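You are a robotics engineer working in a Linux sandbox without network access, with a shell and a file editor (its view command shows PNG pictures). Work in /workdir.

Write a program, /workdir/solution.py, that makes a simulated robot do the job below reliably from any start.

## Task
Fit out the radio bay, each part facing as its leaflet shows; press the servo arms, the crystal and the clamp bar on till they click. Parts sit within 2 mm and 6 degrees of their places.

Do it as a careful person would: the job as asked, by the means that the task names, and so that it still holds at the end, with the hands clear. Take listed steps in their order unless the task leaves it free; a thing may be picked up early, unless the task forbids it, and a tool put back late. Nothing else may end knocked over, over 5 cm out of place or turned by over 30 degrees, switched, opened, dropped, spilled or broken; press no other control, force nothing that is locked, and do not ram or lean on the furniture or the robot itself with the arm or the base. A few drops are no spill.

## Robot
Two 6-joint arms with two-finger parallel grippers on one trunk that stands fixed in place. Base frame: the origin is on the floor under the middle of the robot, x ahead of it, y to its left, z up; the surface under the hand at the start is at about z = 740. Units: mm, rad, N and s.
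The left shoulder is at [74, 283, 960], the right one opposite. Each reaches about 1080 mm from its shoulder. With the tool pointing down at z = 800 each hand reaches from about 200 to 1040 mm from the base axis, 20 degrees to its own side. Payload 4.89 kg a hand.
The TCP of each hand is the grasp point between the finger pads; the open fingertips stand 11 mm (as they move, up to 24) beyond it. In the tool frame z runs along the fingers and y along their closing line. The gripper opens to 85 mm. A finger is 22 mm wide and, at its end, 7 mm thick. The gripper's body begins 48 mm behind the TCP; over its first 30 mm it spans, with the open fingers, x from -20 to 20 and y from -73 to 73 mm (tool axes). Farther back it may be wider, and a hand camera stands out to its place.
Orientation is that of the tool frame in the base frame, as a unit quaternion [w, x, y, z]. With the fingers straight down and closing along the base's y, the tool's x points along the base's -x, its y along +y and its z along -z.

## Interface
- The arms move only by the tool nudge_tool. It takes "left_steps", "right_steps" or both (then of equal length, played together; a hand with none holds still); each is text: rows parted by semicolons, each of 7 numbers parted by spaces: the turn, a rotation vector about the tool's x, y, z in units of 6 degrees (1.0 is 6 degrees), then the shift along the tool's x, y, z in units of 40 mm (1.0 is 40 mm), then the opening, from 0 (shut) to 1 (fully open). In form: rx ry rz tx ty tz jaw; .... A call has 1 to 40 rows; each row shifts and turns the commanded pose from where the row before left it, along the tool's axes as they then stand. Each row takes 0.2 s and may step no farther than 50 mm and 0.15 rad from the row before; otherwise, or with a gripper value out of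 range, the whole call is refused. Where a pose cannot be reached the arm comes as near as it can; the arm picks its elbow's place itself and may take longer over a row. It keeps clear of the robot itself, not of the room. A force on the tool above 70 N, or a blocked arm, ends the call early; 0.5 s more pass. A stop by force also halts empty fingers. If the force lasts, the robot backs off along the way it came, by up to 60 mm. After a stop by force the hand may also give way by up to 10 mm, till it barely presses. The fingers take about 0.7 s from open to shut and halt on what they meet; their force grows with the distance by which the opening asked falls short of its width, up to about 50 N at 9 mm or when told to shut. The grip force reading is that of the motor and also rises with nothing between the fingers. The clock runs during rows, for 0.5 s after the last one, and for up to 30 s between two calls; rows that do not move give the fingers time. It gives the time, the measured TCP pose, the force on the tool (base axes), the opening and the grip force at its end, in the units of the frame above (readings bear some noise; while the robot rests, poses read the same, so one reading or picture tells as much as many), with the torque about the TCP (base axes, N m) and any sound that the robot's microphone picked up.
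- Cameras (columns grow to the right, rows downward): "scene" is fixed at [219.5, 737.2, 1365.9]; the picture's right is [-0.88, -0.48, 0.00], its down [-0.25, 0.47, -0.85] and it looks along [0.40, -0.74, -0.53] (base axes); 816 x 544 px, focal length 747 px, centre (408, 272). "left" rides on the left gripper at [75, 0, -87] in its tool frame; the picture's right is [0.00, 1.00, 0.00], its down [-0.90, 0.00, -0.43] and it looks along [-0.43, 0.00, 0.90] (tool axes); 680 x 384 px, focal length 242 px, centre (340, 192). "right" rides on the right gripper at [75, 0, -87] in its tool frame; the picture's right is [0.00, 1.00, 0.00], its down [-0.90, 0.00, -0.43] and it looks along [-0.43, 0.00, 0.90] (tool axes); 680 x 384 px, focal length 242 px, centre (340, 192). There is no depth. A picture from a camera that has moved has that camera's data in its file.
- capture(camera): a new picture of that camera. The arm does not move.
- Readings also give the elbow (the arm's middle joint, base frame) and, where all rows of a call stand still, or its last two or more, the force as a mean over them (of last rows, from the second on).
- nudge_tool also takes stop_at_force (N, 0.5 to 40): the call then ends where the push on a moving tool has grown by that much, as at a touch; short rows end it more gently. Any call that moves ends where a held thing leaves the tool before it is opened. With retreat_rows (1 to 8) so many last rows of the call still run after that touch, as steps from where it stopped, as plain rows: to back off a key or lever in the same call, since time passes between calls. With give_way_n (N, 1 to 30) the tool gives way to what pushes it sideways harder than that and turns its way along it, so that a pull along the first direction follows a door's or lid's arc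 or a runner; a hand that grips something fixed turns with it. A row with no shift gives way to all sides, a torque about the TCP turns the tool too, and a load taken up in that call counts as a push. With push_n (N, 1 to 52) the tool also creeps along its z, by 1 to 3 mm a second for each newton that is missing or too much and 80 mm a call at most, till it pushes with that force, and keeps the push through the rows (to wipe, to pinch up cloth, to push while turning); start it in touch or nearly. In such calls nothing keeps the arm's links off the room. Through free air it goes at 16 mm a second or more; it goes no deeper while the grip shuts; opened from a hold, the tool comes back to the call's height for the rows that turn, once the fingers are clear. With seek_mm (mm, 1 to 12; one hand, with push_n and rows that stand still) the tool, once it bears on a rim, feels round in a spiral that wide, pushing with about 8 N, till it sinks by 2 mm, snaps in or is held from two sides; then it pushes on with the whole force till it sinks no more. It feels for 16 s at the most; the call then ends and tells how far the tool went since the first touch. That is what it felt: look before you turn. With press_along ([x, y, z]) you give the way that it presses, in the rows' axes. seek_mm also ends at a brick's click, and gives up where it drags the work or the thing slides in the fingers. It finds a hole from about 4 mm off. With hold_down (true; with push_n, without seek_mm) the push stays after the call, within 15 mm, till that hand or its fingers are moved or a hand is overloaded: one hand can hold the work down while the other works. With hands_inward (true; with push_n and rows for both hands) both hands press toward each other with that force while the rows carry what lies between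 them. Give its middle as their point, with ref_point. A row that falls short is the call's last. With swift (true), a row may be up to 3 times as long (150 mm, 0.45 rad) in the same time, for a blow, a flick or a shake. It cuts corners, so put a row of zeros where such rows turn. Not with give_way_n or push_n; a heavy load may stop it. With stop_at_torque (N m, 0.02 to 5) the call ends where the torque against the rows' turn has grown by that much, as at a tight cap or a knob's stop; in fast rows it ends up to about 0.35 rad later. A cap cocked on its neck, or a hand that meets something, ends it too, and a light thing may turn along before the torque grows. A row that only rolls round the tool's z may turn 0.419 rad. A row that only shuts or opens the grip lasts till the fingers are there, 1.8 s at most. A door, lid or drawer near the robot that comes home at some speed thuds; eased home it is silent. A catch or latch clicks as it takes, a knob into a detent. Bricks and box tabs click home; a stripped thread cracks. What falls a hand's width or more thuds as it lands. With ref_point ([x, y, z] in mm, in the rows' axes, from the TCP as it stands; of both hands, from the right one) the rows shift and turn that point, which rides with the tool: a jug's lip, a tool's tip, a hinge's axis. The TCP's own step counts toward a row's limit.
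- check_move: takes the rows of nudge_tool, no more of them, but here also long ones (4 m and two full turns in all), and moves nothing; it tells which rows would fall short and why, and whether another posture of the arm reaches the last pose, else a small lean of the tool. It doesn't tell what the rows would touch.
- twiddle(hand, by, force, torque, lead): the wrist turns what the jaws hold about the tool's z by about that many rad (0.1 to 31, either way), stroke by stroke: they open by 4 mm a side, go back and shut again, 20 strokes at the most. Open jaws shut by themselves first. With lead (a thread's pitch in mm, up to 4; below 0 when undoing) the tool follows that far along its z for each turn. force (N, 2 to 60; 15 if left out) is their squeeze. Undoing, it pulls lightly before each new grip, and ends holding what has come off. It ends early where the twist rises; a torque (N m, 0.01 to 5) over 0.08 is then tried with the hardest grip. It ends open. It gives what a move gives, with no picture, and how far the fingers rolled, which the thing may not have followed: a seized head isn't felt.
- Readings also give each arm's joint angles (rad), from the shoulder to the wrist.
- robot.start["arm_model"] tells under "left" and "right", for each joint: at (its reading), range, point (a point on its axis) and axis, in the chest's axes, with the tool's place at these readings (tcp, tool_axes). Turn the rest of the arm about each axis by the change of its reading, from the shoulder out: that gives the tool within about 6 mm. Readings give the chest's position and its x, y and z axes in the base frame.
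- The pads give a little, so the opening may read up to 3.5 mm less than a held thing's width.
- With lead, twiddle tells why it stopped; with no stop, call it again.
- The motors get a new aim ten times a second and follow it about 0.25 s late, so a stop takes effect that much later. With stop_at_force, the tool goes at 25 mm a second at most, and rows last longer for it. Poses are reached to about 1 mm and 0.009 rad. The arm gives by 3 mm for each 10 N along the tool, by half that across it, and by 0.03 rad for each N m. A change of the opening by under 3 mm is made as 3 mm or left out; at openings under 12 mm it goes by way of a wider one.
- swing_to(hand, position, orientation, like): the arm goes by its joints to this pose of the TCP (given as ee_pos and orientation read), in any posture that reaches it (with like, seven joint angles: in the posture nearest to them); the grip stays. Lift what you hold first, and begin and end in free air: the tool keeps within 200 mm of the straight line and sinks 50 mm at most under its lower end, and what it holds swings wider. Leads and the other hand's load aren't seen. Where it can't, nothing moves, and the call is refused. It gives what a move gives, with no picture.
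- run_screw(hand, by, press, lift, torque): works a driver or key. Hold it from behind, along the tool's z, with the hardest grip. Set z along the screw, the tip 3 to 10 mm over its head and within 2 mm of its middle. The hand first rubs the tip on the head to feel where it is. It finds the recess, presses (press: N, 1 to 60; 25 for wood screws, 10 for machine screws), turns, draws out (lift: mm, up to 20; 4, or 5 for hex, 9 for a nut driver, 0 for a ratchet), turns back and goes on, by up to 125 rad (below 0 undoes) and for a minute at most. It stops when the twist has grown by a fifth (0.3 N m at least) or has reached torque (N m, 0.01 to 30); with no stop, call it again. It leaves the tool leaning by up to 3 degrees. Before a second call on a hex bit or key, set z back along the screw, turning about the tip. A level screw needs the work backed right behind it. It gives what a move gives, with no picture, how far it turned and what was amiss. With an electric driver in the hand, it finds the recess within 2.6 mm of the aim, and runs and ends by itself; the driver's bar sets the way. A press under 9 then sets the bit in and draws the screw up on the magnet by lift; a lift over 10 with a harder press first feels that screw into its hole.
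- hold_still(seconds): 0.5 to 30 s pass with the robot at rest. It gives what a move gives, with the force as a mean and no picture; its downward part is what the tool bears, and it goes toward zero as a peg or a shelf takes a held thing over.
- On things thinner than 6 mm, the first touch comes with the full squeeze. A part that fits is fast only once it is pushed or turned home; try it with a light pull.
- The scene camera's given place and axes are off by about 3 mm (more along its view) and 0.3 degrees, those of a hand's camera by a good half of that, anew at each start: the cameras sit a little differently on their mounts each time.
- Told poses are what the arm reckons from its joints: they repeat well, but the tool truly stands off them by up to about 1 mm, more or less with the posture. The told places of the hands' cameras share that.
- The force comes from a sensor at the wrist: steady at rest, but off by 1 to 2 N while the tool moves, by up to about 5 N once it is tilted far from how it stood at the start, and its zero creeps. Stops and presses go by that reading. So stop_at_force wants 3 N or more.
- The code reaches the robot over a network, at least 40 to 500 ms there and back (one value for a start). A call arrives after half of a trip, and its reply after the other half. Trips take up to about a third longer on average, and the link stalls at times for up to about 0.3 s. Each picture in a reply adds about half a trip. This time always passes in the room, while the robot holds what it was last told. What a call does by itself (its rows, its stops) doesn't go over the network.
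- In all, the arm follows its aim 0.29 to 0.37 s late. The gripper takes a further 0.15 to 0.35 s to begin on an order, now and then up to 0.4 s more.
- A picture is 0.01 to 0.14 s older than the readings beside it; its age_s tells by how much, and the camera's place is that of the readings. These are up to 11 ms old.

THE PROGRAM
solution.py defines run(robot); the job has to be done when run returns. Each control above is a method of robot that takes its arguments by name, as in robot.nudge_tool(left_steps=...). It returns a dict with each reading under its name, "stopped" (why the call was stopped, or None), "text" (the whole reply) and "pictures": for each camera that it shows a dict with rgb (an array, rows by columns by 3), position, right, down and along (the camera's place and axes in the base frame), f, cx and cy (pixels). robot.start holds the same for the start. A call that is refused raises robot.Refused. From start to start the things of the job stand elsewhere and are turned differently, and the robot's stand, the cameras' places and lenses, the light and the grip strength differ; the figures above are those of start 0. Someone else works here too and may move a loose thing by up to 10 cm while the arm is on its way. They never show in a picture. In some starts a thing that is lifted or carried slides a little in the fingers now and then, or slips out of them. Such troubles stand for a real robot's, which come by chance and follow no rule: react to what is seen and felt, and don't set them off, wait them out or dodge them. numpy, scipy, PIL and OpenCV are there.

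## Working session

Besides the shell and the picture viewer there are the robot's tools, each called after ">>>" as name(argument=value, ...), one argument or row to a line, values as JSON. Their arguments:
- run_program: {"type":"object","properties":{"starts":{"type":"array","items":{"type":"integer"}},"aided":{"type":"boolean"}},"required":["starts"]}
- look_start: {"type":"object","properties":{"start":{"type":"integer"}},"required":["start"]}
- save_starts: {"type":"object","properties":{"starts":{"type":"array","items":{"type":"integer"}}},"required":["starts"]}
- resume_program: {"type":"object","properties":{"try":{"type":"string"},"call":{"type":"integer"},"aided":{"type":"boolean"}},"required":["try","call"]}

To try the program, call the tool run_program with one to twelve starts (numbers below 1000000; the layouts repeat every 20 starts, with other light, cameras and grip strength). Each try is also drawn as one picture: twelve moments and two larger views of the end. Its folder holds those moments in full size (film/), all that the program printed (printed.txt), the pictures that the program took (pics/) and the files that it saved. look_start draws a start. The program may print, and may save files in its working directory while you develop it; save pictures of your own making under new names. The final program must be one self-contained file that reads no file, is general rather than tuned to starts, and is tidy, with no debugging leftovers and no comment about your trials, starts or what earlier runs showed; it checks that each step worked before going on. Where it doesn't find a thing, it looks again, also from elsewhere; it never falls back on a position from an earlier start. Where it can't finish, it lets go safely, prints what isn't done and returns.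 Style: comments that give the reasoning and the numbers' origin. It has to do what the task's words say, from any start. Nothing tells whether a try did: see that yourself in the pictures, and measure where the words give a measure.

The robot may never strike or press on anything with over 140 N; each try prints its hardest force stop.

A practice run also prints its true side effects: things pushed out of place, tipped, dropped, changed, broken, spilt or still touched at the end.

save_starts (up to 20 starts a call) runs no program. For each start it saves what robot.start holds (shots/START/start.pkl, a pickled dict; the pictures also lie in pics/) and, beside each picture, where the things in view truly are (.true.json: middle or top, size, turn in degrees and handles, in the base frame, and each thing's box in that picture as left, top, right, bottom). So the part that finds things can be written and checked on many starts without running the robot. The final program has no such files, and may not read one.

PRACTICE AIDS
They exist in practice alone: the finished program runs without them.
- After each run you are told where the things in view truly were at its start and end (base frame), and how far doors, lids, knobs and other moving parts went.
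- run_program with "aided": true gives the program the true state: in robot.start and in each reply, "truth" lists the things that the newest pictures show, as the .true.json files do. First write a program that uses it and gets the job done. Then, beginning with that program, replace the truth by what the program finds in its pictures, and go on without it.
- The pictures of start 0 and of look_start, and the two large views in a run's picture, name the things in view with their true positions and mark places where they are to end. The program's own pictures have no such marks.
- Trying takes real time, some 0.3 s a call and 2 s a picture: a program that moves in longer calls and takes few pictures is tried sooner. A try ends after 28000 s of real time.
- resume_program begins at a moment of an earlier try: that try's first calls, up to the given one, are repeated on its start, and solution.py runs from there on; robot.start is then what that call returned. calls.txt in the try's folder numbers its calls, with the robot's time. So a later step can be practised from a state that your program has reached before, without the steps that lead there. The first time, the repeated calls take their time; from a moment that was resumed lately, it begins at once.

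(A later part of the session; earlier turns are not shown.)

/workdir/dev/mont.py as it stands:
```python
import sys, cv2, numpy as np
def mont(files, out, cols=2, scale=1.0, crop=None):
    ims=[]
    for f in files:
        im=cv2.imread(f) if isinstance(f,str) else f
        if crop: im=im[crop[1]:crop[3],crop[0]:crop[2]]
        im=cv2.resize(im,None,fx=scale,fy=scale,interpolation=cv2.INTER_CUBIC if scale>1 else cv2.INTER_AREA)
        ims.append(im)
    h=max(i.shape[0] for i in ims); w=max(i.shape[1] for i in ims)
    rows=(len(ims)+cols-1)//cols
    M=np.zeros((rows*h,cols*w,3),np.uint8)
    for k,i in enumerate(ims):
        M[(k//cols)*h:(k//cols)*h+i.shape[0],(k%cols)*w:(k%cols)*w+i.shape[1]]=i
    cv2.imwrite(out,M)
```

View /workdir/dev/m1.png

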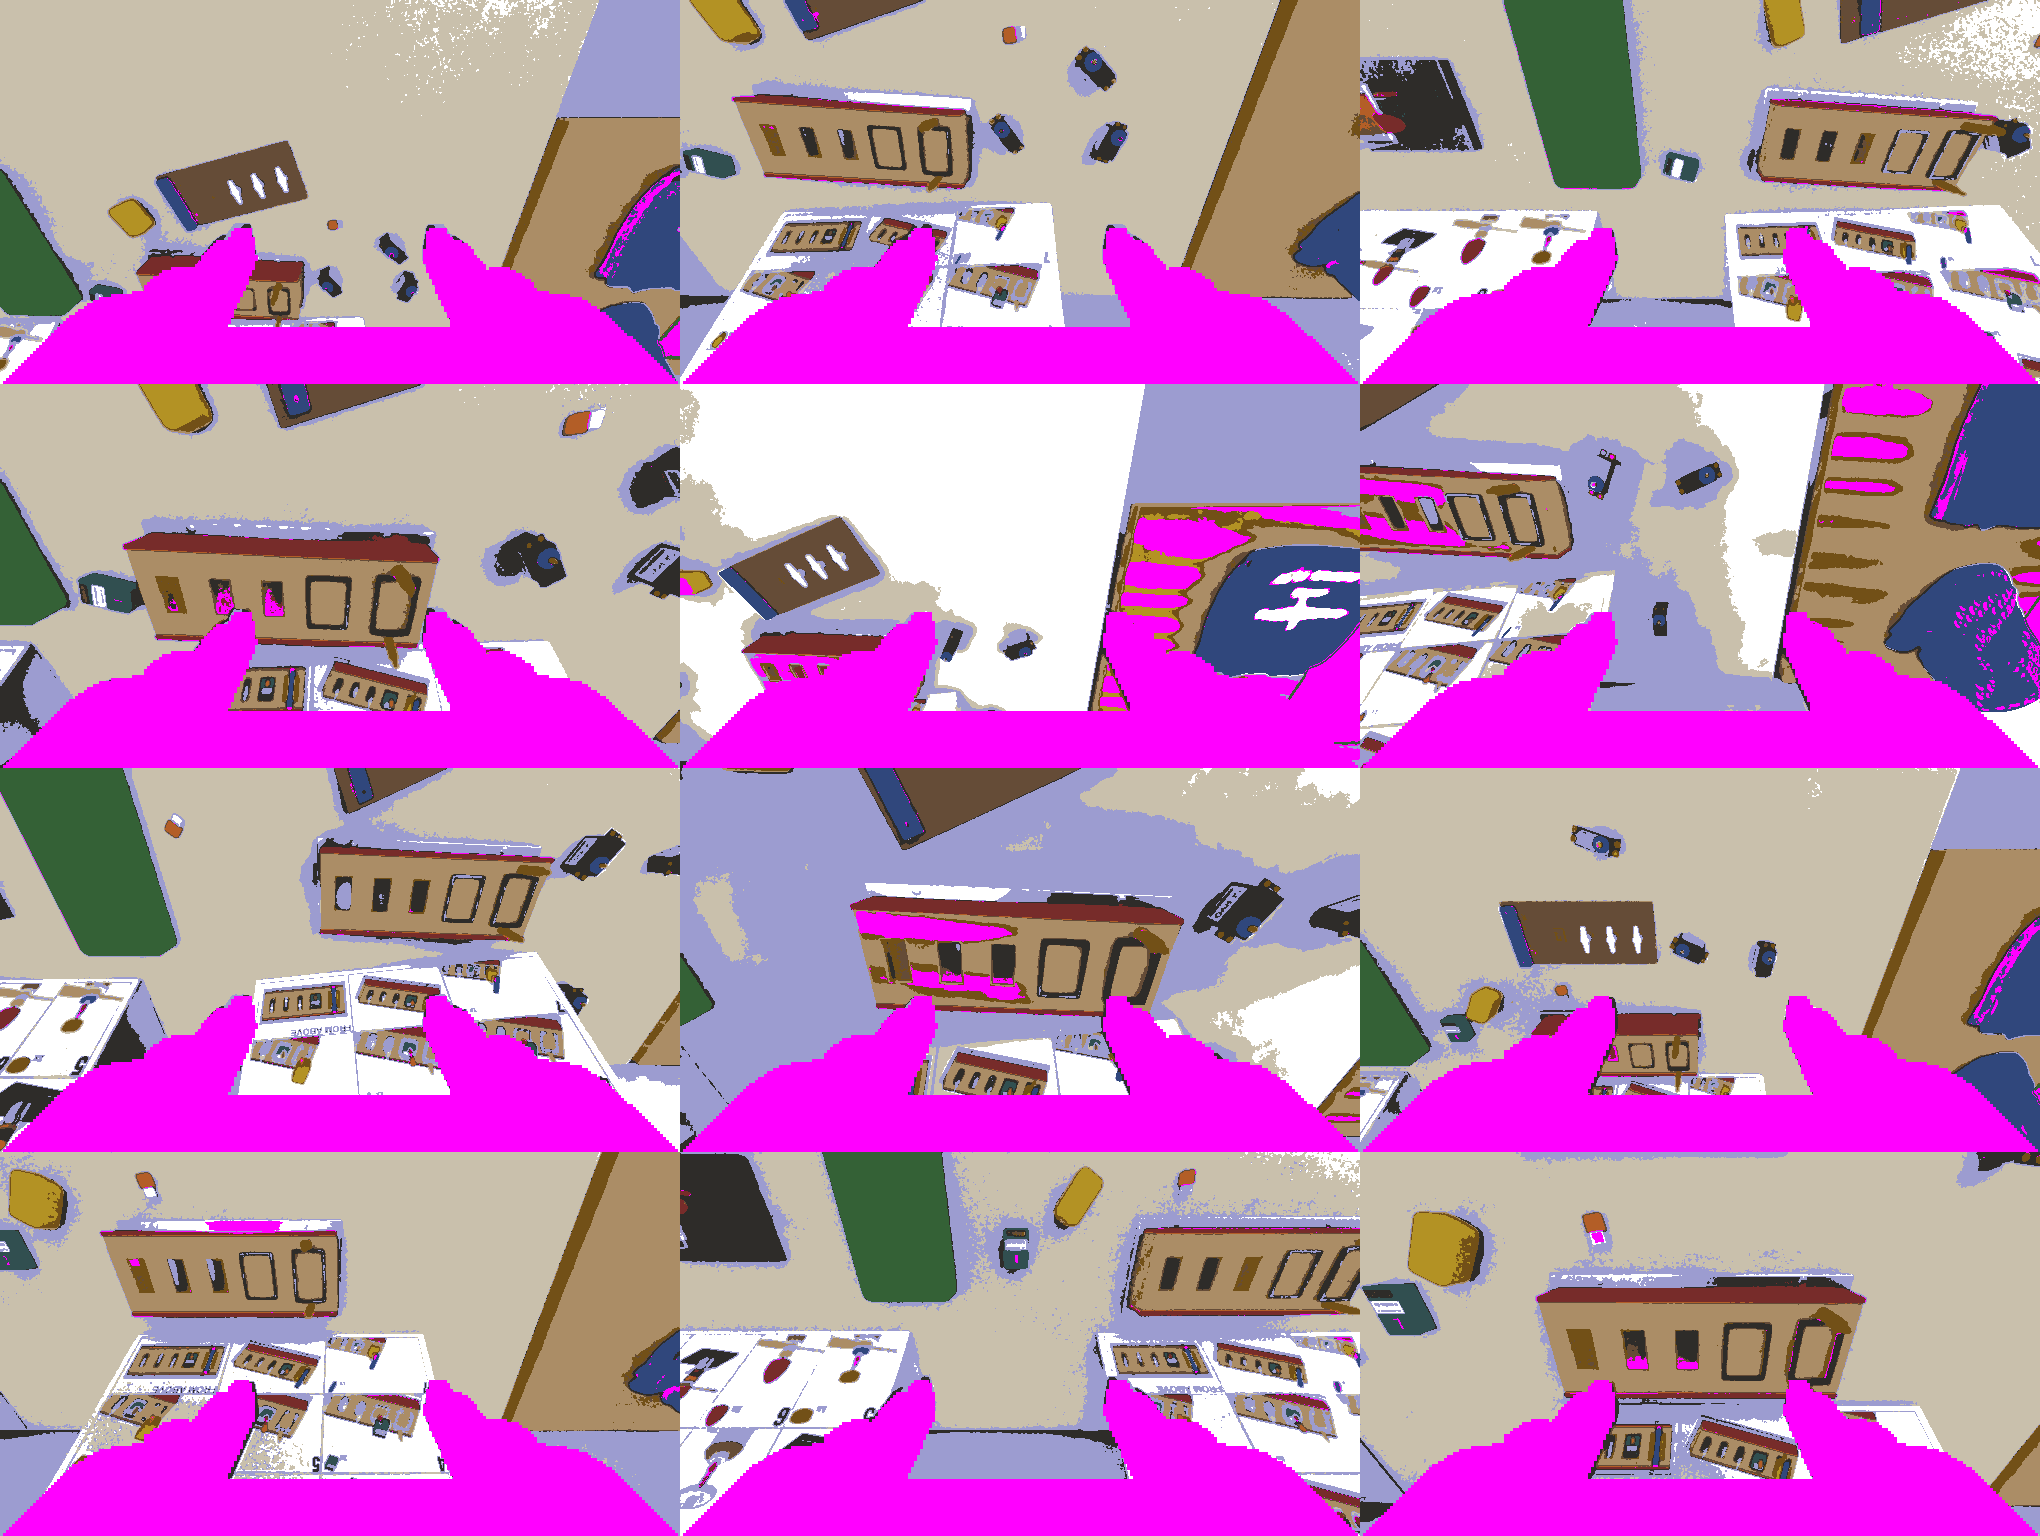

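```bash
cd /workdir && ls && ls src dev runs && cat src/10_geometry.py
```

```text
__pycache__
dev
pics
runs
shots
solution.py
src
start0
dev:
base0.py
base1.py
build.sh
colours.pkl
common.py
dimfit.py
dims.json
exp1.py
exp2.py
exp3.py
exp4.py
expbase.py
fit005.pkl
lib.py
m1.png
m2.png
models_p.py
mont.py
pr.sh
rect.py
t1.py
t2.py
t3.py
t4.py
t5.py
t6.py

runs:
002_start2
003_start2
004_start2
005_start2
006_start2
007_start2
008_start2
009_start100
009_start101
009_start102
009_start103
009_start105
009_start106
009_start107
009_start108
009_start109
009_start4
010_start110
010_start111
010_start112
010_start113
010_start114
010_start115
010_start116
010_start117
010_start118
010_start119

src:
10_geometry.py
20_models.py
30_views.py
40_hand.py
from functools import cached_property, lru_cache

import cv2
import numpy as np
from scipy import ndimage
from scipy.spatial import ConvexHull
from scipy.spatial.transform import Rotation

# ------------------------------------------------------------------------------------------------
# Poses: 4 x 4 matrices, mm. Angles are degrees unless a name says otherwise.
# ------------------------------------------------------------------------------------------------

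TABLE = 740.0  # height of the table top, from the robot's data sheet


def shift(x=0.0, y=0.0, z=0.0):
    pose = np.eye(4)
    pose[:3, 3] = x, y, z
    return pose


def turn(x=0.0, y=0.0, z=0.0):
    """A turn by this rotation vector."""
    pose = np.eye(4)
    pose[:3, :3] = Rotation.from_rotvec([x, y, z], degrees=True).as_matrix()
    return pose


def inv(pose):
    return np.linalg.inv(pose)


def apply(pose, points):
    return np.asarray(points, float) @ pose[:3, :3].T + pose[:3, 3]


def rotvec(pose):
    return Rotation.from_matrix(pose[:3, :3]).as_rotvec(degrees=True)


def twist(pose):
    """Shift and rotation vector of a pose, as six numbers."""
    return np.r_[pose[:3, 3], rotvec(pose)]


def from_twist(six):
    return shift(*six[:3]) @ turn(*six[3:])


def apart(a, b):
    """Distance and angle between two poses."""
    six = twist(inv(a) @ b)
    return np.linalg.norm(six[:3]), np.linalg.norm(six[3:])


def heading(vector):
    return np.degrees(np.arctan2(vector[1], vector[0]))


def wrap(angle):
    return (angle + 180.0) % 360.0 - 180.0


DOWN = turn(y=180)  # fingers down, closing along the base's y, the camera on the robot's side


# ------------------------------------------------------------------------------------------------
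# Shapes: every thing is a set of painted convex solids. They serve both to predict outlines in a
# picture and to keep the hand clear of things.
# ------------------------------------------------------------------------------------------------

(PALE, BLACK, BLUE, BRASS, YELLOW, ORANGE, TEAL, RED, WOOD, BROWN,
 GREEN, WHITE, STEEL, SHADE, VEIL) = range(15)
NOTHING = -1  # a ray that meets no solid; VEIL marks solids that hide things but are not matched


class Solid:
    """The convex hull of some points, with its planes and with samples along its edges."""

    def __init__(self, points, paint):
        hull = ConvexHull(points)
        self.paint = paint
        self.corners = hull.points[hull.vertices]
        self.centre = (self.corners.min(0) + self.corners.max(0)) / 2
        self.radius = np.linalg.norm(self.corners - self.centre, axis=1).max()
        self.planes = hull.equations[np.unique(hull.equations.round(5), axis=0, return_index=True)[1]]
        self.triangles, self.normals = hull.points[hull.simplices], hull.equations[:, :3]
        samples = []
        for i, neighbours in enumerate(hull.neighbors):
            for k, j in enumerate(neighbours):
                one, other = hull.equations[[i, j], :3]
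                if j > i and one @ other < 0.99999:
                    a, b = hull.points[np.delete(hull.simplices[i], k)]
                    length = np.linalg.norm(b - a)
                    count = max(1, round(length / (1.5 if length < 60 else 3.0)))
                    for part in (np.arange(count) + 0.5) / count:
                        samples.append(np.r_[a + part * (b - a), (b - a) / length, one, other])
        self.edges = np.array(samples)  # point, direction, and the normals of the two faces


def box(xs, ys, zs, paint):
    """xs, ys, zs: from and to, or one number for a half width about zero."""
    spans = [(-s, s) if np.isscalar(s) else s for s in (xs, ys, zs)]
    return Solid([(x, y, z) for x in spans[0] for y in spans[1] for z in spans[2]], paint)


def lathe(x, y, profile, paint):
    """A round solid with an upright axis; profile lists (radius, z)."""
    angles = np.arange(20) * np.pi / 10
    return Solid([(x + r * np.cos(a), y + r * np.sin(a), z) for r, z in profile for a in angles], paint)


def rod(x, y, radius, zs, paint):
    return lathe(x, y, [(radius, z) for z in zs], paint)


def rounded(half_x, half_y, zs, radius, paint):
    """A box with all its edges rounded."""
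    steps = np.radians([0, 22.5, 45, 67.5, 90] if radius > 2 else [0, 45, 90])
    ball = np.array([(np.cos(a) * np.cos(b), np.sin(a) * np.cos(b), np.sin(b)) for a in steps for b in steps])
    corner = np.array([half_x, half_y, (zs[1] - zs[0]) / 2]) - radius + radius * ball
    signs = [(x, y, z) for x in (-1, 1) for y in (-1, 1) for z in (-1, 1)]
    return Solid(np.vstack([corner * s for s in signs]) + [0, 0, (zs[0] + zs[1]) / 2], paint)


def frame(x, y, inner, wall, zs, paint):
    """Four walls round an opening with the half widths inner."""
    a, b = inner
    return [box((x + s * a, x + s * (a + wall)), (y - b - wall, y + b + wall), zs, paint) for s in (-1, 1)] + \
           [box((x - a, x + a), (y + s * b, y + s * (b + wall)), zs, paint) for s in (-1, 1)]


class Shape:
    def __init__(self, solids):
        self.solids = solids
        self.paints = np.array([s.paint for s in solids])
        self.corners = np.vstack([s.corners for s in solids])
        self.low, self.high = self.corners.min(0), self.corners.max(0)
        self.centre = (self.low + self.high) / 2
        self.radius = np.linalg.norm(self.corners - self.centre, axis=1).max()
        self.edges = np.vstack([s.edges for s in solids])
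        self.owner = np.concatenate([np.full(len(s.edges), i) for i, s in enumerate(solids)])

    @cached_property
    def surface(self):
        """Points spread evenly over the outside: the points, normals, paints, and each one's area."""
        triangles = np.vstack([s.triangles for s in self.solids])
        normals = np.vstack([s.normals for s in self.solids])
        paints = np.concatenate([np.full(len(s.normals), s.paint) for s in self.solids])
        sides = triangles[:, 1:] - triangles[:, :1]
        areas = np.linalg.norm(np.cross(sides[:, 0], sides[:, 1]), axis=1) / 2 * (paints != VEIL)
        dice = np.random.default_rng(0)
        picks = dice.choice(len(areas), 4000, p=areas / areas.sum())
        points = np.einsum("nk,nkd->nd", dice.dirichlet([1, 1, 1], len(picks)), triangles[picks])
        bare = np.flatnonzero(self.distance(points + 0.02 * normals[picks]) > 0)[:700]
        return points[bare], normals[picks[bare]], paints[picks[bare]], areas.sum() / (bare[-1] + 1)

    def cast(self, eye, rays):
        """For unit rays from eye (own frame): distance to the first solid met, and its index."""
        depth = np.full(len(rays), np.inf)
        index = np.full(len(rays), NOTHING)
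        for i, solid in enumerate(self.solids):
            to = solid.centre - eye
            near = np.flatnonzero(to @ to - (rays @ to) ** 2 < solid.radius ** 2)
            if len(near):
                slope = rays[near] @ solid.planes[:, :3].T
                slope[slope == 0] = 1e-12
                reach = -(solid.planes[:, :3] @ eye + solid.planes[:, 3]) / slope
                enter = np.where(slope < 0, reach, -np.inf).max(1)
                leave = np.where(slope > 0, reach, np.inf).min(1)
                hit = (enter < leave) & (enter > 0) & (enter < depth[near])
                depth[near[hit]], index[near[hit]] = enter[hit], i
        return depth, index

    def distance(self, points):
        """How far points (own frame) are outside the shape, at least; below zero inside."""
        return np.min([(points @ s.planes[:, :3].T + s.planes[:, 3]).max(1) for s in self.solids], axis=0)
```

```bash
cd /workdir && cat src/20_models.py
```

```text
# ------------------------------------------------------------------------------------------------
# The kit and the hand. Sizes are measured on the things; a part's origin is the middle of its
# underside, with y along its length. The bay's x runs from the posts toward the servo cut-outs.
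# ------------------------------------------------------------------------------------------------

SIGNS = (-1, 1)
DECK = 42.3  # top of the bay's deck
SHAFT_Y, SLOT_Y = 10.0, -12.0  # the servo's shaft and the receiver's crystal slot, off the middle
SERVO_XS, RECEIVER_X, PACK_X = (12.0, 57.0, 102.0), -38.0, -97.0

SERVO = Shape(
    [rounded(10, 20, (0, 37.2), 1.7, BLACK), box(8.9, 26.9, (25.1, 28), BLACK),
     rod(0, SHAFT_Y, 7.5, (37.2, 40.1), BLUE), lathe(0, SHAFT_Y, [(2.8, 40.1), (2.8, 44.2), (2, 45)], BRASS)]
    + [rod(a * 5, b * 23.9, 1.7, (28, 28.3), BRASS) for a in SIGNS for b in SIGNS]
    + [box((a * 10, a * 10.1), 16, (5, 20.7), STEEL) for a in SIGNS])

RECEIVER = Shape(
    [rounded(15, 23, (0, 18.4), 1.4, TEAL), box(12.45, (-1.35, 10.5), (18.4, 18.5), WHITE),
     box(12, (13, 22), (18.4, 19.2), BLACK), box(3.8, (SLOT_Y - 6.6, SLOT_Y + 6.6), (18.4, 18.45), SHADE)])

PACK = Shape([rounded(14.2, 25.75, (0, 29), 6, YELLOW)])

CRYSTAL = Shape([rounded(2.95, 5.8, (0, 11.2), 1, STEEL), rounded(3.55, 6.6, (10.2, 22.8), 0.6, ORANGE)])

ARM = Shape(
    [rod(0, 0, 5.7, (0, 9.4), WHITE)]
    + [Solid([(a * x, b * y, z) for x, y in ((3.65, 4), (2.55, 17.8), (1.55, 18.8)) for a in SIGNS
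              for z in (5.5, 9.2)], WHITE) for b in SIGNS]
    + [rod(0, b * y, 0.8, (9.2, 9.25), SHADE) for b in SIGNS for y in (9.5, 13, 16.5)])

BAR = Shape([box(6.8, 43, (0, 7.75), BLUE)] + [rod(0, b * 35.5, 3.15, (7.75, 7.8), SHADE) for b in SIGNS])


def bay_shape():
    # Only the upper rims of the cut-outs show as clean edges, so the deck is modelled as a skin.
    skin = (DECK - 0.3, DECK)
    xs = [-127.2] + [x + s * 10.75 for x in SERVO_XS for s in SIGNS] + [127.2]
    solids = [box((xs[k], xs[k + 1]), 20.75, skin, WOOD) for k in (0, 2, 4, 6)]
    solids += [box(123.2, 43.75, (5, skin[0]), SHADE), box(138, 61, (0, 5), VEIL)]
    solids += frame(RECEIVER_X, 0, (15.7, 23.7), 3.7, (DECK, 47.5), BLACK)
    solids += frame(PACK_X, 0, (15.2, 26.7), 3.6, (DECK, 49.4), BLACK)
    for s in SIGNS:
        solids += [box(127.2, (s * 20.75, s * 43.75), skin, WOOD),
                   box((s * 127.2, s * 123.2), 43.75, (5, skin[0]), WOOD),
                   box(127.8, (s * 43.75, s * 48), (5, 43.8), RED),
                   rod(PACK_X, s * 35.5, 4.5, (DECK, 71.6), BRASS),
                   lathe(PACK_X, s * 35.5, [(2.55, 71.6), (2.55, 80.4), (0.8, 82.9)], BRASS)]
    return Shape(solids)


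BAY = bay_shape()

PEG_XS, BLOCK_X = (-82.5, -47.5, -12.5), 82.5  # where the board holds the arms and the bar
BOARD = Shape([box(102.5, 46, (0, 7.65), BROWN)] + [rod(x, 0, 4.5, (7.65, 19.9), BROWN) for x in PEG_XS]
              + [box((23, 37), 10, (7.65, 15), BROWN)]
              + [box((BLOCK_X - 7, BLOCK_X + 7), (s * 20, s * 30), (7.65, 18.1), BROWN) for s in SIGNS])

PAD_WIDTH, PAD_THICKNESS, PAD_LENGTH = 21.8, 6.8, 37.6


def fingertip(gap):
    """How far the fingertips stand beyond the TCP: they swing on links of 57.5 mm, from 24 mm
    when shut to 11 mm when open."""
    return np.sqrt(57.5 ** 2 - (gap / 2 - 5.5) ** 2) - 33.2


@lru_cache(None)
def gripper(gap):
    """The hand in its tool frame. Only the pads are exact; the rest errs on the large side."""
    half, tip = gap / 2, fingertip(gap)
    corner = [(PAD_WIDTH / 2 - 4.5 + 4.5 * np.cos(a), tip - 4.5 + 4.5 * np.sin(a)) for a in np.radians([0, 30, 60, 90])]
    solids = [Solid([(a * x, s * y, z) for x, z in corner + [(PAD_WIDTH / 2, tip - PAD_LENGTH)] for a in SIGNS
                     for y in (half, half + PAD_THICKNESS)], BLACK) for s in SIGNS]
    knuckle, elbow = (half + 7.7, tip - 44.5), (half + 25.6, tip - 51)
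    ring = [(np.cos(a), np.sin(a)) for a in np.arange(8) * np.pi / 4]
    for width, ends, radius in ((8, [(half + 9, tip - 12), (half + 10, tip - 40)], 5), (14, [knuckle, elbow], 7),
                                (20, [knuckle, (13.2, -77.5)], 7), (14, [elbow, (64, -82)], 8)):
        solids += [Solid([(a * width, s * (y + radius * c), z + radius * d) for a in SIGNS for y, z in ends
                          for c, d in ring], VEIL) for s in SIGNS]
    return Shape(solids + [box(20, 30, (-70, -48), VEIL), rod(0, 0, 40, (-240, -62), VEIL)])


# Each paint's colour where the table shows as TABLE_RGB, and how far its tint and its brightness
# (a logarithm) stray with light, shade and grain. SHADE is the inside of a hole, of any tint.
TABLE_RGB = np.array([165.0, 158.0, 143.0])
PALETTE = {PALE: ((155, 148, 133), 0.02, 0.25), BLACK: ((36, 34, 32), 0.055, 0.33),
           BLUE: ((37, 55, 96), 0.025, 0.3), BRASS: ((88, 62, 18), 0.05, 0.33),
           YELLOW: ((138, 113, 28), 0.02, 0.25), ORANGE: ((138, 73, 30), 0.03, 0.27),
           TEAL: ((38, 61, 62), 0.03, 0.28), RED: ((92, 34, 33), 0.035, 0.27),
           WOOD: ((132, 109, 79), 0.015, 0.24), BROWN: ((78, 59, 43), 0.02, 0.25),
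           GREEN: ((40, 75, 42), 0.04, 0.35), WHITE: ((160, 157, 150), 0.02, 0.25),
           STEEL: ((100, 97, 92), 0.035, 0.33), SHADE: ((24, 23, 21), 0.5, 0.4)}
```

```bash
cd /workdir && cat src/30_views.py
```

```text
# ------------------------------------------------------------------------------------------------
# Pictures
# ------------------------------------------------------------------------------------------------

# The hand camera in the tool frame, from the data sheet: columns are right, down, along, place.
MOUNT = np.array([[0.0, -0.9026, -0.4305, 75.0],
                  [1.0, 0.0, 0.0, 0.0],
                  [0.0, -0.4305, 0.9026, -87.0],
                  [0.0, 0.0, 0.0, 1.0]])
MOUNT[:3, :3] = Rotation.from_matrix(MOUNT[:3, :3]).as_matrix()


def camera_pose(picture):
    pose = shift(*picture["position"])
    axes = np.column_stack([picture["right"], picture["down"], picture["along"]])
    pose[:3, :3] = Rotation.from_matrix(axes).as_matrix()
    return pose


def table_colour(rgb):
    """The colour of the table, which is the large, nearly grey area in a picture's upper half.
    Where it is burnt out, its tint is taken from its shadows and its level from its dimmest channel."""
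    pixels = rgb[:rgb.shape[0] * 5 // 9:2, ::2].reshape(-1, 3).astype(float)
    grey = pixels[np.ptp(pixels, axis=1) < 0.3 * pixels.max(1)]
    colour = np.percentile(grey, 65, axis=0)
    if colour.max() < 250:
        return colour
    unburnt = grey[(grey.max(1) < 250) & (grey.max(1) > 225)]
    tint = np.median(unburnt, axis=0) if len(unburnt) > 50 else TABLE_RGB
    return tint / tint.min() * (colour.min() if colour.min() < 250 else 265.0)


def colour_features(colours):
    """Redness, blueness and brightness of colours given relative to the table's; shade changes
    mainly the last. The added 0.1 calms the grain in dark areas."""
    red, green, blue = np.moveaxis(colours, -1, 0)
    level = np.maximum(red + green + blue, 0) / 3 + 0.1
    return np.stack([(red - green) / level, (blue - green) / level, np.log(level)], axis=-1)


class View:
    """A picture with its camera, and with the hand that hides a part of it."""

    def __init__(self, picture, pose, white, tool, gap):
        self.pose, self.tool, self.white = pose, tool, white
        self.f = picture["f"]
        self.middle = np.array([picture["cx"], picture["cy"]]) - 0.5  # pixel centres are whole numbers
        self.size = np.array(picture["rgb"].shape[1::-1])
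        self.colours = cv2.GaussianBlur(picture["rgb"].astype(np.float32) / np.float32(white), (0, 0), 0.6)
        self.fingers = (gripper(round(gap * 2) / 2), tool)

    def judge(self, colours):
        """For each paint, how it fares against the one that goes best with a colour: 0 to 1."""
        features = colour_features(colours)
        like = np.empty(features.shape[:-1] + (len(PALETTE),), np.float32)
        for paint, (rgb, tint_spread, level_spread) in PALETTE.items():
            typical = colour_features(np.minimum(rgb / TABLE_RGB, 255 / self.white))
            # Sheen washes a colour out by a fifth or so, but hardly changes its hue.
            strength = np.hypot(*typical[:2])
            scale = np.diag(1 / np.array([tint_spread + 0.2 * strength, tint_spread + 0.025 * strength, level_spread]))
            off = (features - np.float32(typical)) @ np.float32(turn(z=heading(typical))[:3, :3] @ scale)
            like[..., paint] = 1 / (1 + np.einsum("...k,...k", off, off) / 6)
        like = np.square(np.square(like))
        return np.minimum(like / np.maximum(like[..., :SHADE].max(-1, keepdims=True), 0.02), 1)

    @cached_property
    def odds(self):
        return self.judge(self.colours)

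    @cached_property
    def clear(self):
        """The pixels that the hand doesn't hide."""
        return self.expect([]) == NOTHING

    def expect(self, things):
        """The paint that each pixel should show, worked out for every third one."""
        columns, rows = np.meshgrid(*(np.arange(1.0, n + 1, 3) for n in self.size))
        paints = self.cast(np.column_stack([columns.ravel(), rows.ravel()]), things)[3].reshape(rows.shape)
        return paints.repeat(3, 0).repeat(3, 1)[:self.size[1], :self.size[0]]

    def project(self, points):
        local = apply(inv(self.pose), points)
        return self.middle + self.f * local[..., :2] / np.maximum(local[..., 2:], 1.0)

    def inside(self, pixels, margin=1):
        return ((pixels >= margin) & (pixels <= self.size - 1 - margin)).all(-1)

    def rays(self, pixels):
        local = np.concatenate([(pixels - self.middle) / self.f, np.ones(pixels.shape[:-1] + (1,))], -1)
        return local @ self.pose[:3, :3].T / np.linalg.norm(local, axis=-1, keepdims=True)

    def on_level(self, pixels, z):
        """Where the rays through pixels meet the height z."""
        rays, eye = self.rays(np.asarray(pixels, float)), self.pose[:3, 3]
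        return eye + rays * (z - eye[2]) / np.minimum(rays[..., 2:], -1e-3)

    def cast(self, pixels, things):
        """What pixels show of things (shape, pose): depth, number of the thing and solid, paint."""
        rays = self.rays(pixels)
        depth = np.full(len(rays), np.inf)
        thing, solid, paint = np.full((3, len(rays)), NOTHING)
        for number, (shape, pose) in enumerate([*things, self.fingers]):
            found, index = shape.cast(apply(inv(pose), self.pose[:3, 3]), rays @ pose[:3, :3])
            nearer = found < depth
            depth[nearer], thing[nearer], solid[nearer] = found[nearer], number, index[nearer]
            paint[nearer] = shape.paints[index[nearer]]
        return depth, thing, solid, paint


def sample(image, pixels):
    """Bilinear samples; pixels has two axes before the last."""
    spots = pixels.astype(np.float32)
    return cv2.remap(image, spots[..., 0], spots[..., 1], cv2.INTER_LINEAR, borderMode=cv2.BORDER_REPLICATE)


def gains(view, shape, poses):
    """For many poses at once: by how many pixels the shape's right paints outnumber the wrong."""
    points, normals, paints, area = shape.surface
    local = np.float32(inv(view.pose) @ poses)
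    seen = local[:, :3, :3] @ np.float32(points.T) + local[:, :3, 3:]
    depth = np.maximum(seen[:, 2], 10)
    covered = np.maximum(-(seen * (local[:, :3, :3] @ np.float32(normals.T))).sum(1), 0) / depth ** 3
    column, row = (np.rint(view.middle[k] + view.f * seen[:, k] / depth).astype(int) for k in (0, 1))
    inside = (column >= 0) & (column < view.size[0]) & (row >= 0) & (row < view.size[1])
    column, row = column * inside, row * inside
    votes = (2 * view.odds[row, column, paints] - 1) * (inside & view.clear[row, column])
    return (covered * votes).sum(1) * area * view.f ** 2


def search(views, shape, seeds, spread, axes=np.eye(4)):
    """The pose near one of the seeds that covers the right paints best. spread: how far to look,
    along and about these axes. Each round scatters the best so far half as widely as the last."""
    dice = np.random.default_rng(0)
    best = np.array(seeds)
    for scale in (1, 0.5, 0.25, 0.12, 0.06):
        poses = best[np.arange(360) % len(best)]
        six = dice.uniform(-scale, scale, (len(poses), 6)) * spread
        six[:len(best)] = 0
        pivots = poses[:, :3, :3] @ shape.centre + poses[:, :3, 3]
        poses[:, :3, :3] = Rotation.from_rotvec(six[:, 3:] @ axes[:3, :3].T, degrees=True).as_matrix() @ poses[:, :3, :3]
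        poses[:, :3, 3] = pivots + six[:, :3] @ axes[:3, :3].T - poses[:, :3, :3] @ shape.centre
        scores = sum(gains(view, shape, poses) for view in views)
        best = poses[np.argsort(-scores)[:12]]
    return best[0], scores.max()


def agreement(view, shape, pose, others):
    """How much of the shape's near side is in sight, and how well its paints agree there; 0 to 1."""
    points, normals, paints, _ = shape.surface
    sight = apply(inv(pose), view.pose[:3, 3]) - points
    distance = np.linalg.norm(sight, axis=1)
    weights = np.maximum((sight * normals).sum(1), 0) / distance
    pixels = view.project(apply(pose, points))
    seen = np.flatnonzero((weights > 0) & view.inside(pixels))
    seen = seen[view.cast(pixels[seen], [(shape, pose), *others])[0] > distance[seen] - 1.0]
    column, row = np.rint(pixels[seen]).astype(int).T
    total = weights[seen].sum() + 1e-9
    return total / (weights.sum() + 1e-9), weights[seen] @ view.odds[row, column, paints[seen]] / total


def outline(view, shape, pose, others):
    """The points where the shape's paint should change in the picture. Gives for each the point
    (own frame), its pixel, the outward normal in the picture and the paints on both sides."""
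    eye = apply(inv(pose), view.pose[:3, 3])
    to_eye = eye - shape.edges[:, :3]
    facing = [(to_eye * shape.edges[:, k:k + 3]).sum(1) > 0 for k in (6, 9)]
    keep = np.flatnonzero((facing[0] != facing[1]) & (shape.paints[shape.owner] != VEIL))
    keep = keep[view.inside(view.project(apply(pose, shape.edges[keep, :3])), 4)]
    edges, owner = shape.edges[keep], shape.owner[keep]
    pixels = view.project(apply(pose, edges[:, :3]))
    along = view.project(apply(pose, edges[:, :3] + 0.1 * edges[:, 3:6])) - pixels
    normals = along[:, ::-1] * [1, -1] / (np.linalg.norm(along, axis=1, keepdims=True) + 1e-9)
    outward = view.project(apply(pose, edges[:, :3] + 0.1 * (edges[:, 6:9] + edges[:, 9:12]))) - pixels
    normals *= np.sign((normals * outward).sum(1, keepdims=True))
    things = [(shape, pose), *others]
    _, thing, solid, inner = view.cast(pixels - normals, things)
    depth, _, _, outer = view.cast(pixels + normals, things)
    good = (thing == 0) & (solid == owner) & (outer != inner) & (outer != VEIL)
    good &= depth > np.linalg.norm(to_eye[keep], axis=1) - 2.0  # not the rim of something nearer
    return edges[good, :3], pixels[good], normals[good], inner[good], outer[good]


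def find_edges(view, pixels, normals, inner, outer, reach):
    """Along each normal: the offset (px) of the step from the inner paint to the outer, and how
    much to trust it."""
    offsets = np.arange(-reach - 3, reach + 3.01, 0.5)
    colours = sample(view.colours, pixels[:, None] + offsets[None, :, None] * normals[:, None])
    odds = view.judge(colours)
    rows = np.arange(len(pixels))
    own = odds[rows, :, inner]
    unknown = np.isin(outer, (NOTHING, SHADE))[:, None]
    beyond = np.where(unknown, 1 - 0.9 * own, odds[rows, :, outer] * (1 - 0.5 * own))
    step = np.zeros(own.shape)
    step[:, 1:-1] = np.linalg.norm(colours[:, 2:] - colours[:, :-2], axis=-1)
    # The paints are judged 1.5 and 2.5 px to each side, where the blur has faded.
    score = step[:, 6:-6] * (np.maximum(own[:, 3:-9], own[:, 1:-11]) + 0.02)
    score *= np.maximum(beyond[:, 9:-3], beyond[:, 11:-1]) + 0.1
    score *= np.exp(-0.5 * (offsets[6:-6] / reach) ** 2)
    best = score.argmax(1) + 6
    for _ in range(2):  # climb to the very top of the step, then take its centre of mass
        best = np.clip(best + step[rows[:, None], best[:, None] + [-1, 0, 1]].argmax(1) - 1, 4, len(offsets) - 5)
    around = best[:, None] + np.arange(-3, 4)
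    mass = np.maximum(step[rows[:, None], around] - 0.5 * step[rows, best][:, None], 0) + 1e-9
    return (mass * offsets[around]).sum(1) / mass.sum(1), np.clip(score.max(1) / 0.04, 0, 1)


def fit(views, shape, pose, slack, others=(), reaches=(6, 4, 2.5, 2, 2), axes=np.eye(4)):
    """Moves a shape till its outline lies on the edges in the views. slack: how far it may be off,
    along and about these axes. Gives the pose and the share of the outline that was found."""
    start, moved, share = pose, np.zeros(6), 0.0
    pivot, axes = apply(pose, shape.centre), axes[:3, :3]
    slack = np.asarray(slack, float) + 1e-4
    for reach in reaches:
        rows, misses, trusts = [], [], []
        for view in views:
            points, pixels, normals, inner, outer = outline(view, shape, pose, others)
            if len(points):
                miss, trust = find_edges(view, pixels, normals, inner, outer, reach)
                world = apply(pose, points)
                lever = world - apply(pose, shape.centre)
                motions = list(axes.T) + [np.cross(axis, lever) * np.pi / 180 for axis in axes.T]
                rows.append(np.column_stack([((view.project(world + 0.01 * m) - pixels) * normals).sum(1) * 100
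                                             for m in motions]))
                misses.append(miss)
                trusts.append(trust)
        if not rows:
            return start, 0.0
        rows, misses, trusts = np.vstack(rows), np.concatenate(misses), np.concatenate(trusts)
        step = np.zeros(6)
        for width in np.geomspace(reach, max(0.5, reach / 5), 6):
            # Neighbouring samples err together, so each counts as if it were good to 1 px only.
            weights = trusts / (1 + ((misses - rows @ step) / width) ** 2) ** 2
            step = np.linalg.solve(rows.T * weights @ rows + np.diag(slack ** -2),
                                   rows.T @ (weights * misses) - moved / slack ** 2)
        moved += step
        pose = shift(*(pivot + axes @ moved[:3])) @ turn(*(axes @ moved[3:])) @ shift(*-pivot) @ start
        share = np.mean(trusts * (np.abs(misses - rows @ step) < 1.0))
    return pose, share
```

```bash
cd /workdir && cat src/40_hand.py && cat dev/lib.py && cat dev/build.sh dev/pr.sh
```

```text
# ------------------------------------------------------------------------------------------------
# One arm with its hand and camera
# ------------------------------------------------------------------------------------------------

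OPEN = 85.0


def between(a, b, step=40.0, angle=8.0):
    """Poses on the straight way from a (left out) to b. The defaults are safely inside a row's
    limits of 50 mm and 0.15 rad."""
    six = twist(inv(a) @ b)
    count = int(max(np.linalg.norm(six[:3]) / step, np.linalg.norm(six[3:]) / angle)) + 1
    return [a @ from_twist(six * (k + 1) / count) for k in range(count)]


class Hand:
    def __init__(self, robot, side):
        self.robot, self.side = robot, side
        self.sign = 1 if side == "left" else -1
        self.mount = MOUNT
        self.read(robot.start)
        self.aim, self.jaw = self.pose, OPEN  # what the hand was last told; rows count from there
        model = robot.start["arm_model"][side]
        self.turning = [i for i, axis in enumerate(model["axis"]) if any(axis)]
        self.at, self.range, points, self.axes = (np.array(model[key])[self.turning]
                                                  for key in ("at", "range", "point", "axis"))
        self.points = points + robot.start["chest position"]  # the chest's axes are the base's
        self.rest = self.pose
        self.white = table_colour(robot.start["pictures"][side]["rgb"])

    def read(self, reply):
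        self.reply = reply
        self.pose = shift(*reply[self.side + "_ee_pos"])
        self.pose[:3, :3] = Rotation.from_quat(np.roll(reply[self.side + "_orientation"], -1)).as_matrix()
        self.gap = reply[self.side + "_finger_gap"]
        self.force = np.array(reply[self.side + "_wrist_force"])

    @property
    def joints(self):
        return np.array(self.reply[self.side + "_joint angles"])[self.turning]

    def chain(self, joints):
        """The tool's pose at these joint angles, and each joint's point and axis."""
        pose, points, axes = np.eye(4), [], []
        turns = Rotation.from_rotvec(self.axes * (joints - self.at)[:, None]).as_matrix()
        for point, axis, rotation in zip(self.points, self.axes, turns):
            points.append(apply(pose, point))
            axes.append(pose[:3, :3] @ axis)
            link = shift(*(point - rotation @ point))
            link[:3, :3] = rotation
            pose = pose @ link
        return pose @ self.rest, np.array(points), np.array(axes)

    def solve(self, goal):
        """Joint angles for a pose in the posture of the start (elbow up, wrist down), or None.
        Poses close to a joint's end or to the stretched arm don't count as in reach."""
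        joints = self.at.copy()
        for _ in range(30):
            pose, points, axes = self.chain(joints)
            miss = np.r_[goal[:3, 3] - pose[:3, 3], np.radians(rotvec(goal @ inv(pose)))]
            if np.linalg.norm(miss * [1, 1, 1, 200, 200, 200]) < 0.5:
                joints[5] = np.radians(wrap(np.degrees(joints[5])))
                inside = (joints > self.range[:, 0] + 0.08) & (joints < self.range[:, 1] - 0.08)
                return joints if inside.all() and joints[2] > 0.25 and np.sin(joints[4]) > 0.25 else None
            jacobian = np.vstack([np.cross(axes, pose[:3, 3] - points).T, axes.T])
            step = np.linalg.lstsq(jacobian, miss, rcond=None)[0]
            joints += step / max(1.0, np.abs(step[:5]).max() / 0.4)
        return None

    def follow(self, poses, settle=0, **options):
        """Plays poses as rows, then stands still for some rows. Tells whether all were played."""
        rows = []
        for pose in list(poses) + [None] * settle:
            six = np.zeros(6) if pose is None else twist(inv(self.aim) @ pose)
            rows.append(" ".join("%.5f" % v for v in (*six[3:] / 6, *six[:3] / 40, self.jaw / OPEN)))
            self.aim = self.aim @ from_twist(six)
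        for k in range(0, len(rows), 40):
            self.read(self.robot.nudge_tool(**{self.side + "_steps": ";".join(rows[k:k + 40])}, **options))
            if self.reply["stopped"] or "push_n" in options:
                self.aim = self.pose
            if self.reply["stopped"]:
                return False
        return True

    def move(self, goal, settle=0, step=40.0, **options):
        return self.follow(between(self.aim, goal, step), settle, **options)

    def grip(self, gap):
        """Sets the opening; a row that does nothing else lasts till the fingers are there."""
        self.jaw = gap
        return self.follow([], 1)

    def look(self):
        picture = self.robot.capture(camera=self.side)["pictures"][self.side]
        # The camera's axes are told more finely than the tool's, its place less well than the TCP.
        tool = camera_pose(picture) @ inv(MOUNT)
        tool[:3, 3] = self.pose[:3, 3]
        return View(picture, tool @ self.mount, self.white, tool, self.gap)
import sys,pickle,glob,json,time; sys.path.insert(0,'/workdir/dev')
for _f in sorted(glob.glob('/workdir/src/[0-9]*.py')): exec(compile(open(_f).read(),_f,'exec'))
from mont import mont
np.set_printoptions(precision=2,suppress=True,linewidth=170)
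class FakeRobot:
    def __init__(s,k): s.start=pickle.load(open('/workdir/shots/%d/start.pkl'%k,'rb'))
def wire(im,v,shape,T,scale,col=(0,255,0)):
    px=v.project(apply(T,shape.edges[:,:3]))
    for p in px: cv2.circle(im,tuple(((p+.5)*scale).astype(int)),1,col,-1)
SURV=sorted(glob.glob('/workdir/runs/009_*')+glob.glob('/workdir/runs/010_*'))
def bgr(rgb): return np.ascontiguousarray(rgb[:,:,::-1])
def mkview(side,o,c,white=None,mount=MOUNT):
    pic=c['pictures'][side]
    tool=camera_pose(pic)@inv(MOUNT); tool[:3,3]=o[side+'_ee_pos']
    v=View(pic,tool@mount,table_colour(pic['rgb']) if white is None else white,tool,o[side+'_finger_gap']); v.rgb=pic['rgb']; v.truth=c.get('truth')
    return v
NAMES={'radio bay':BAY,'standard servo':SERVO,'radio receiver':RECEIVER,'receiver pack':PACK,'servo arm':ARM,'receiver crystal':CRYSTAL,'clamp bar':BAR,'small parts board':BOARD}
def true_pose(t):
    c=t['centre']; n=t['name']
    if n=='receiver crystal' and t['tilt']>45:
        return shift(*c[:2],c[2]+.5)@turn(z=t['yaw'])@turn(y=-t['tilt'])@shift(z=-11.5)
    z={'servo arm':759.9,'clamp bar':758.1}.get(n,740) if t['foot_top_z'][0]<765 else t['foot_top_z'][0]
    return shift(c[0],c[1],z)@turn(z=t['yaw'])
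def true_things(truth): return [(t['name'],NAMES[t['name']],true_pose(t)) for t in truth if t['name'] in NAMES]
def overlay(v,things,scale=5,pad=12,edges=True,box_=None,reach=2,others=[]):
    im=cv2.resize(np.ascontiguousarray(v.rgb[:,:,::-1]),None,fx=scale,fy=scale,interpolation=cv2.INTER_CUBIC)
    allp=[]
    for i,(sh,T) in enumerate(things):
        pts,px,n,a,b=outline(v,sh,T,things[:i]+things[i+1:]+others); allp.append(px)
        if not len(px): continue
        m,w=find_edges(v,px,n,a,b,reach)
        for p,q,ww in zip(px,px+m[:,None]*n,w):
            cv2.circle(im,tuple(((p+.5)*scale).astype(int)),1,(0,255,0),-1)
            if edges and ww>.3: cv2.circle(im,tuple(((q+.5)*scale).astype(int)),1,(255,0,255),-1)
    allp=np.vstack(allp)
    if box_ is None:
        if not len(allp): return im[:10,:10]
        lo=np.maximum(allp.min(0)-pad,0); hi=allp.max(0)+pad
    else: lo,hi=np.array(box_[:2]),np.array(box_[2:])
    lo=(lo*scale).astype(int); hi=(hi*scale).astype(int)
    return im[lo[1]:hi[1],lo[0]:hi[0]]
#!/bin/bash
# usage: build.sh tail.py [tail2.py]  -> solution.py = src/* + tails
cd /workdir; cat src/[0-9]*.py "$@" > solution.py; python -m py_compile solution.py && wc -l solution.py
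#!/bin/bash
grep -vE "^(left_|right_|chest|left joints|t: )" $1/printed.txt | sed -e "s/'stopped': None,//" -e "s/stopped in row//; s/(left hand): the force on the tool changed by as much as was ask[^']*//"| cut -c1-300
```

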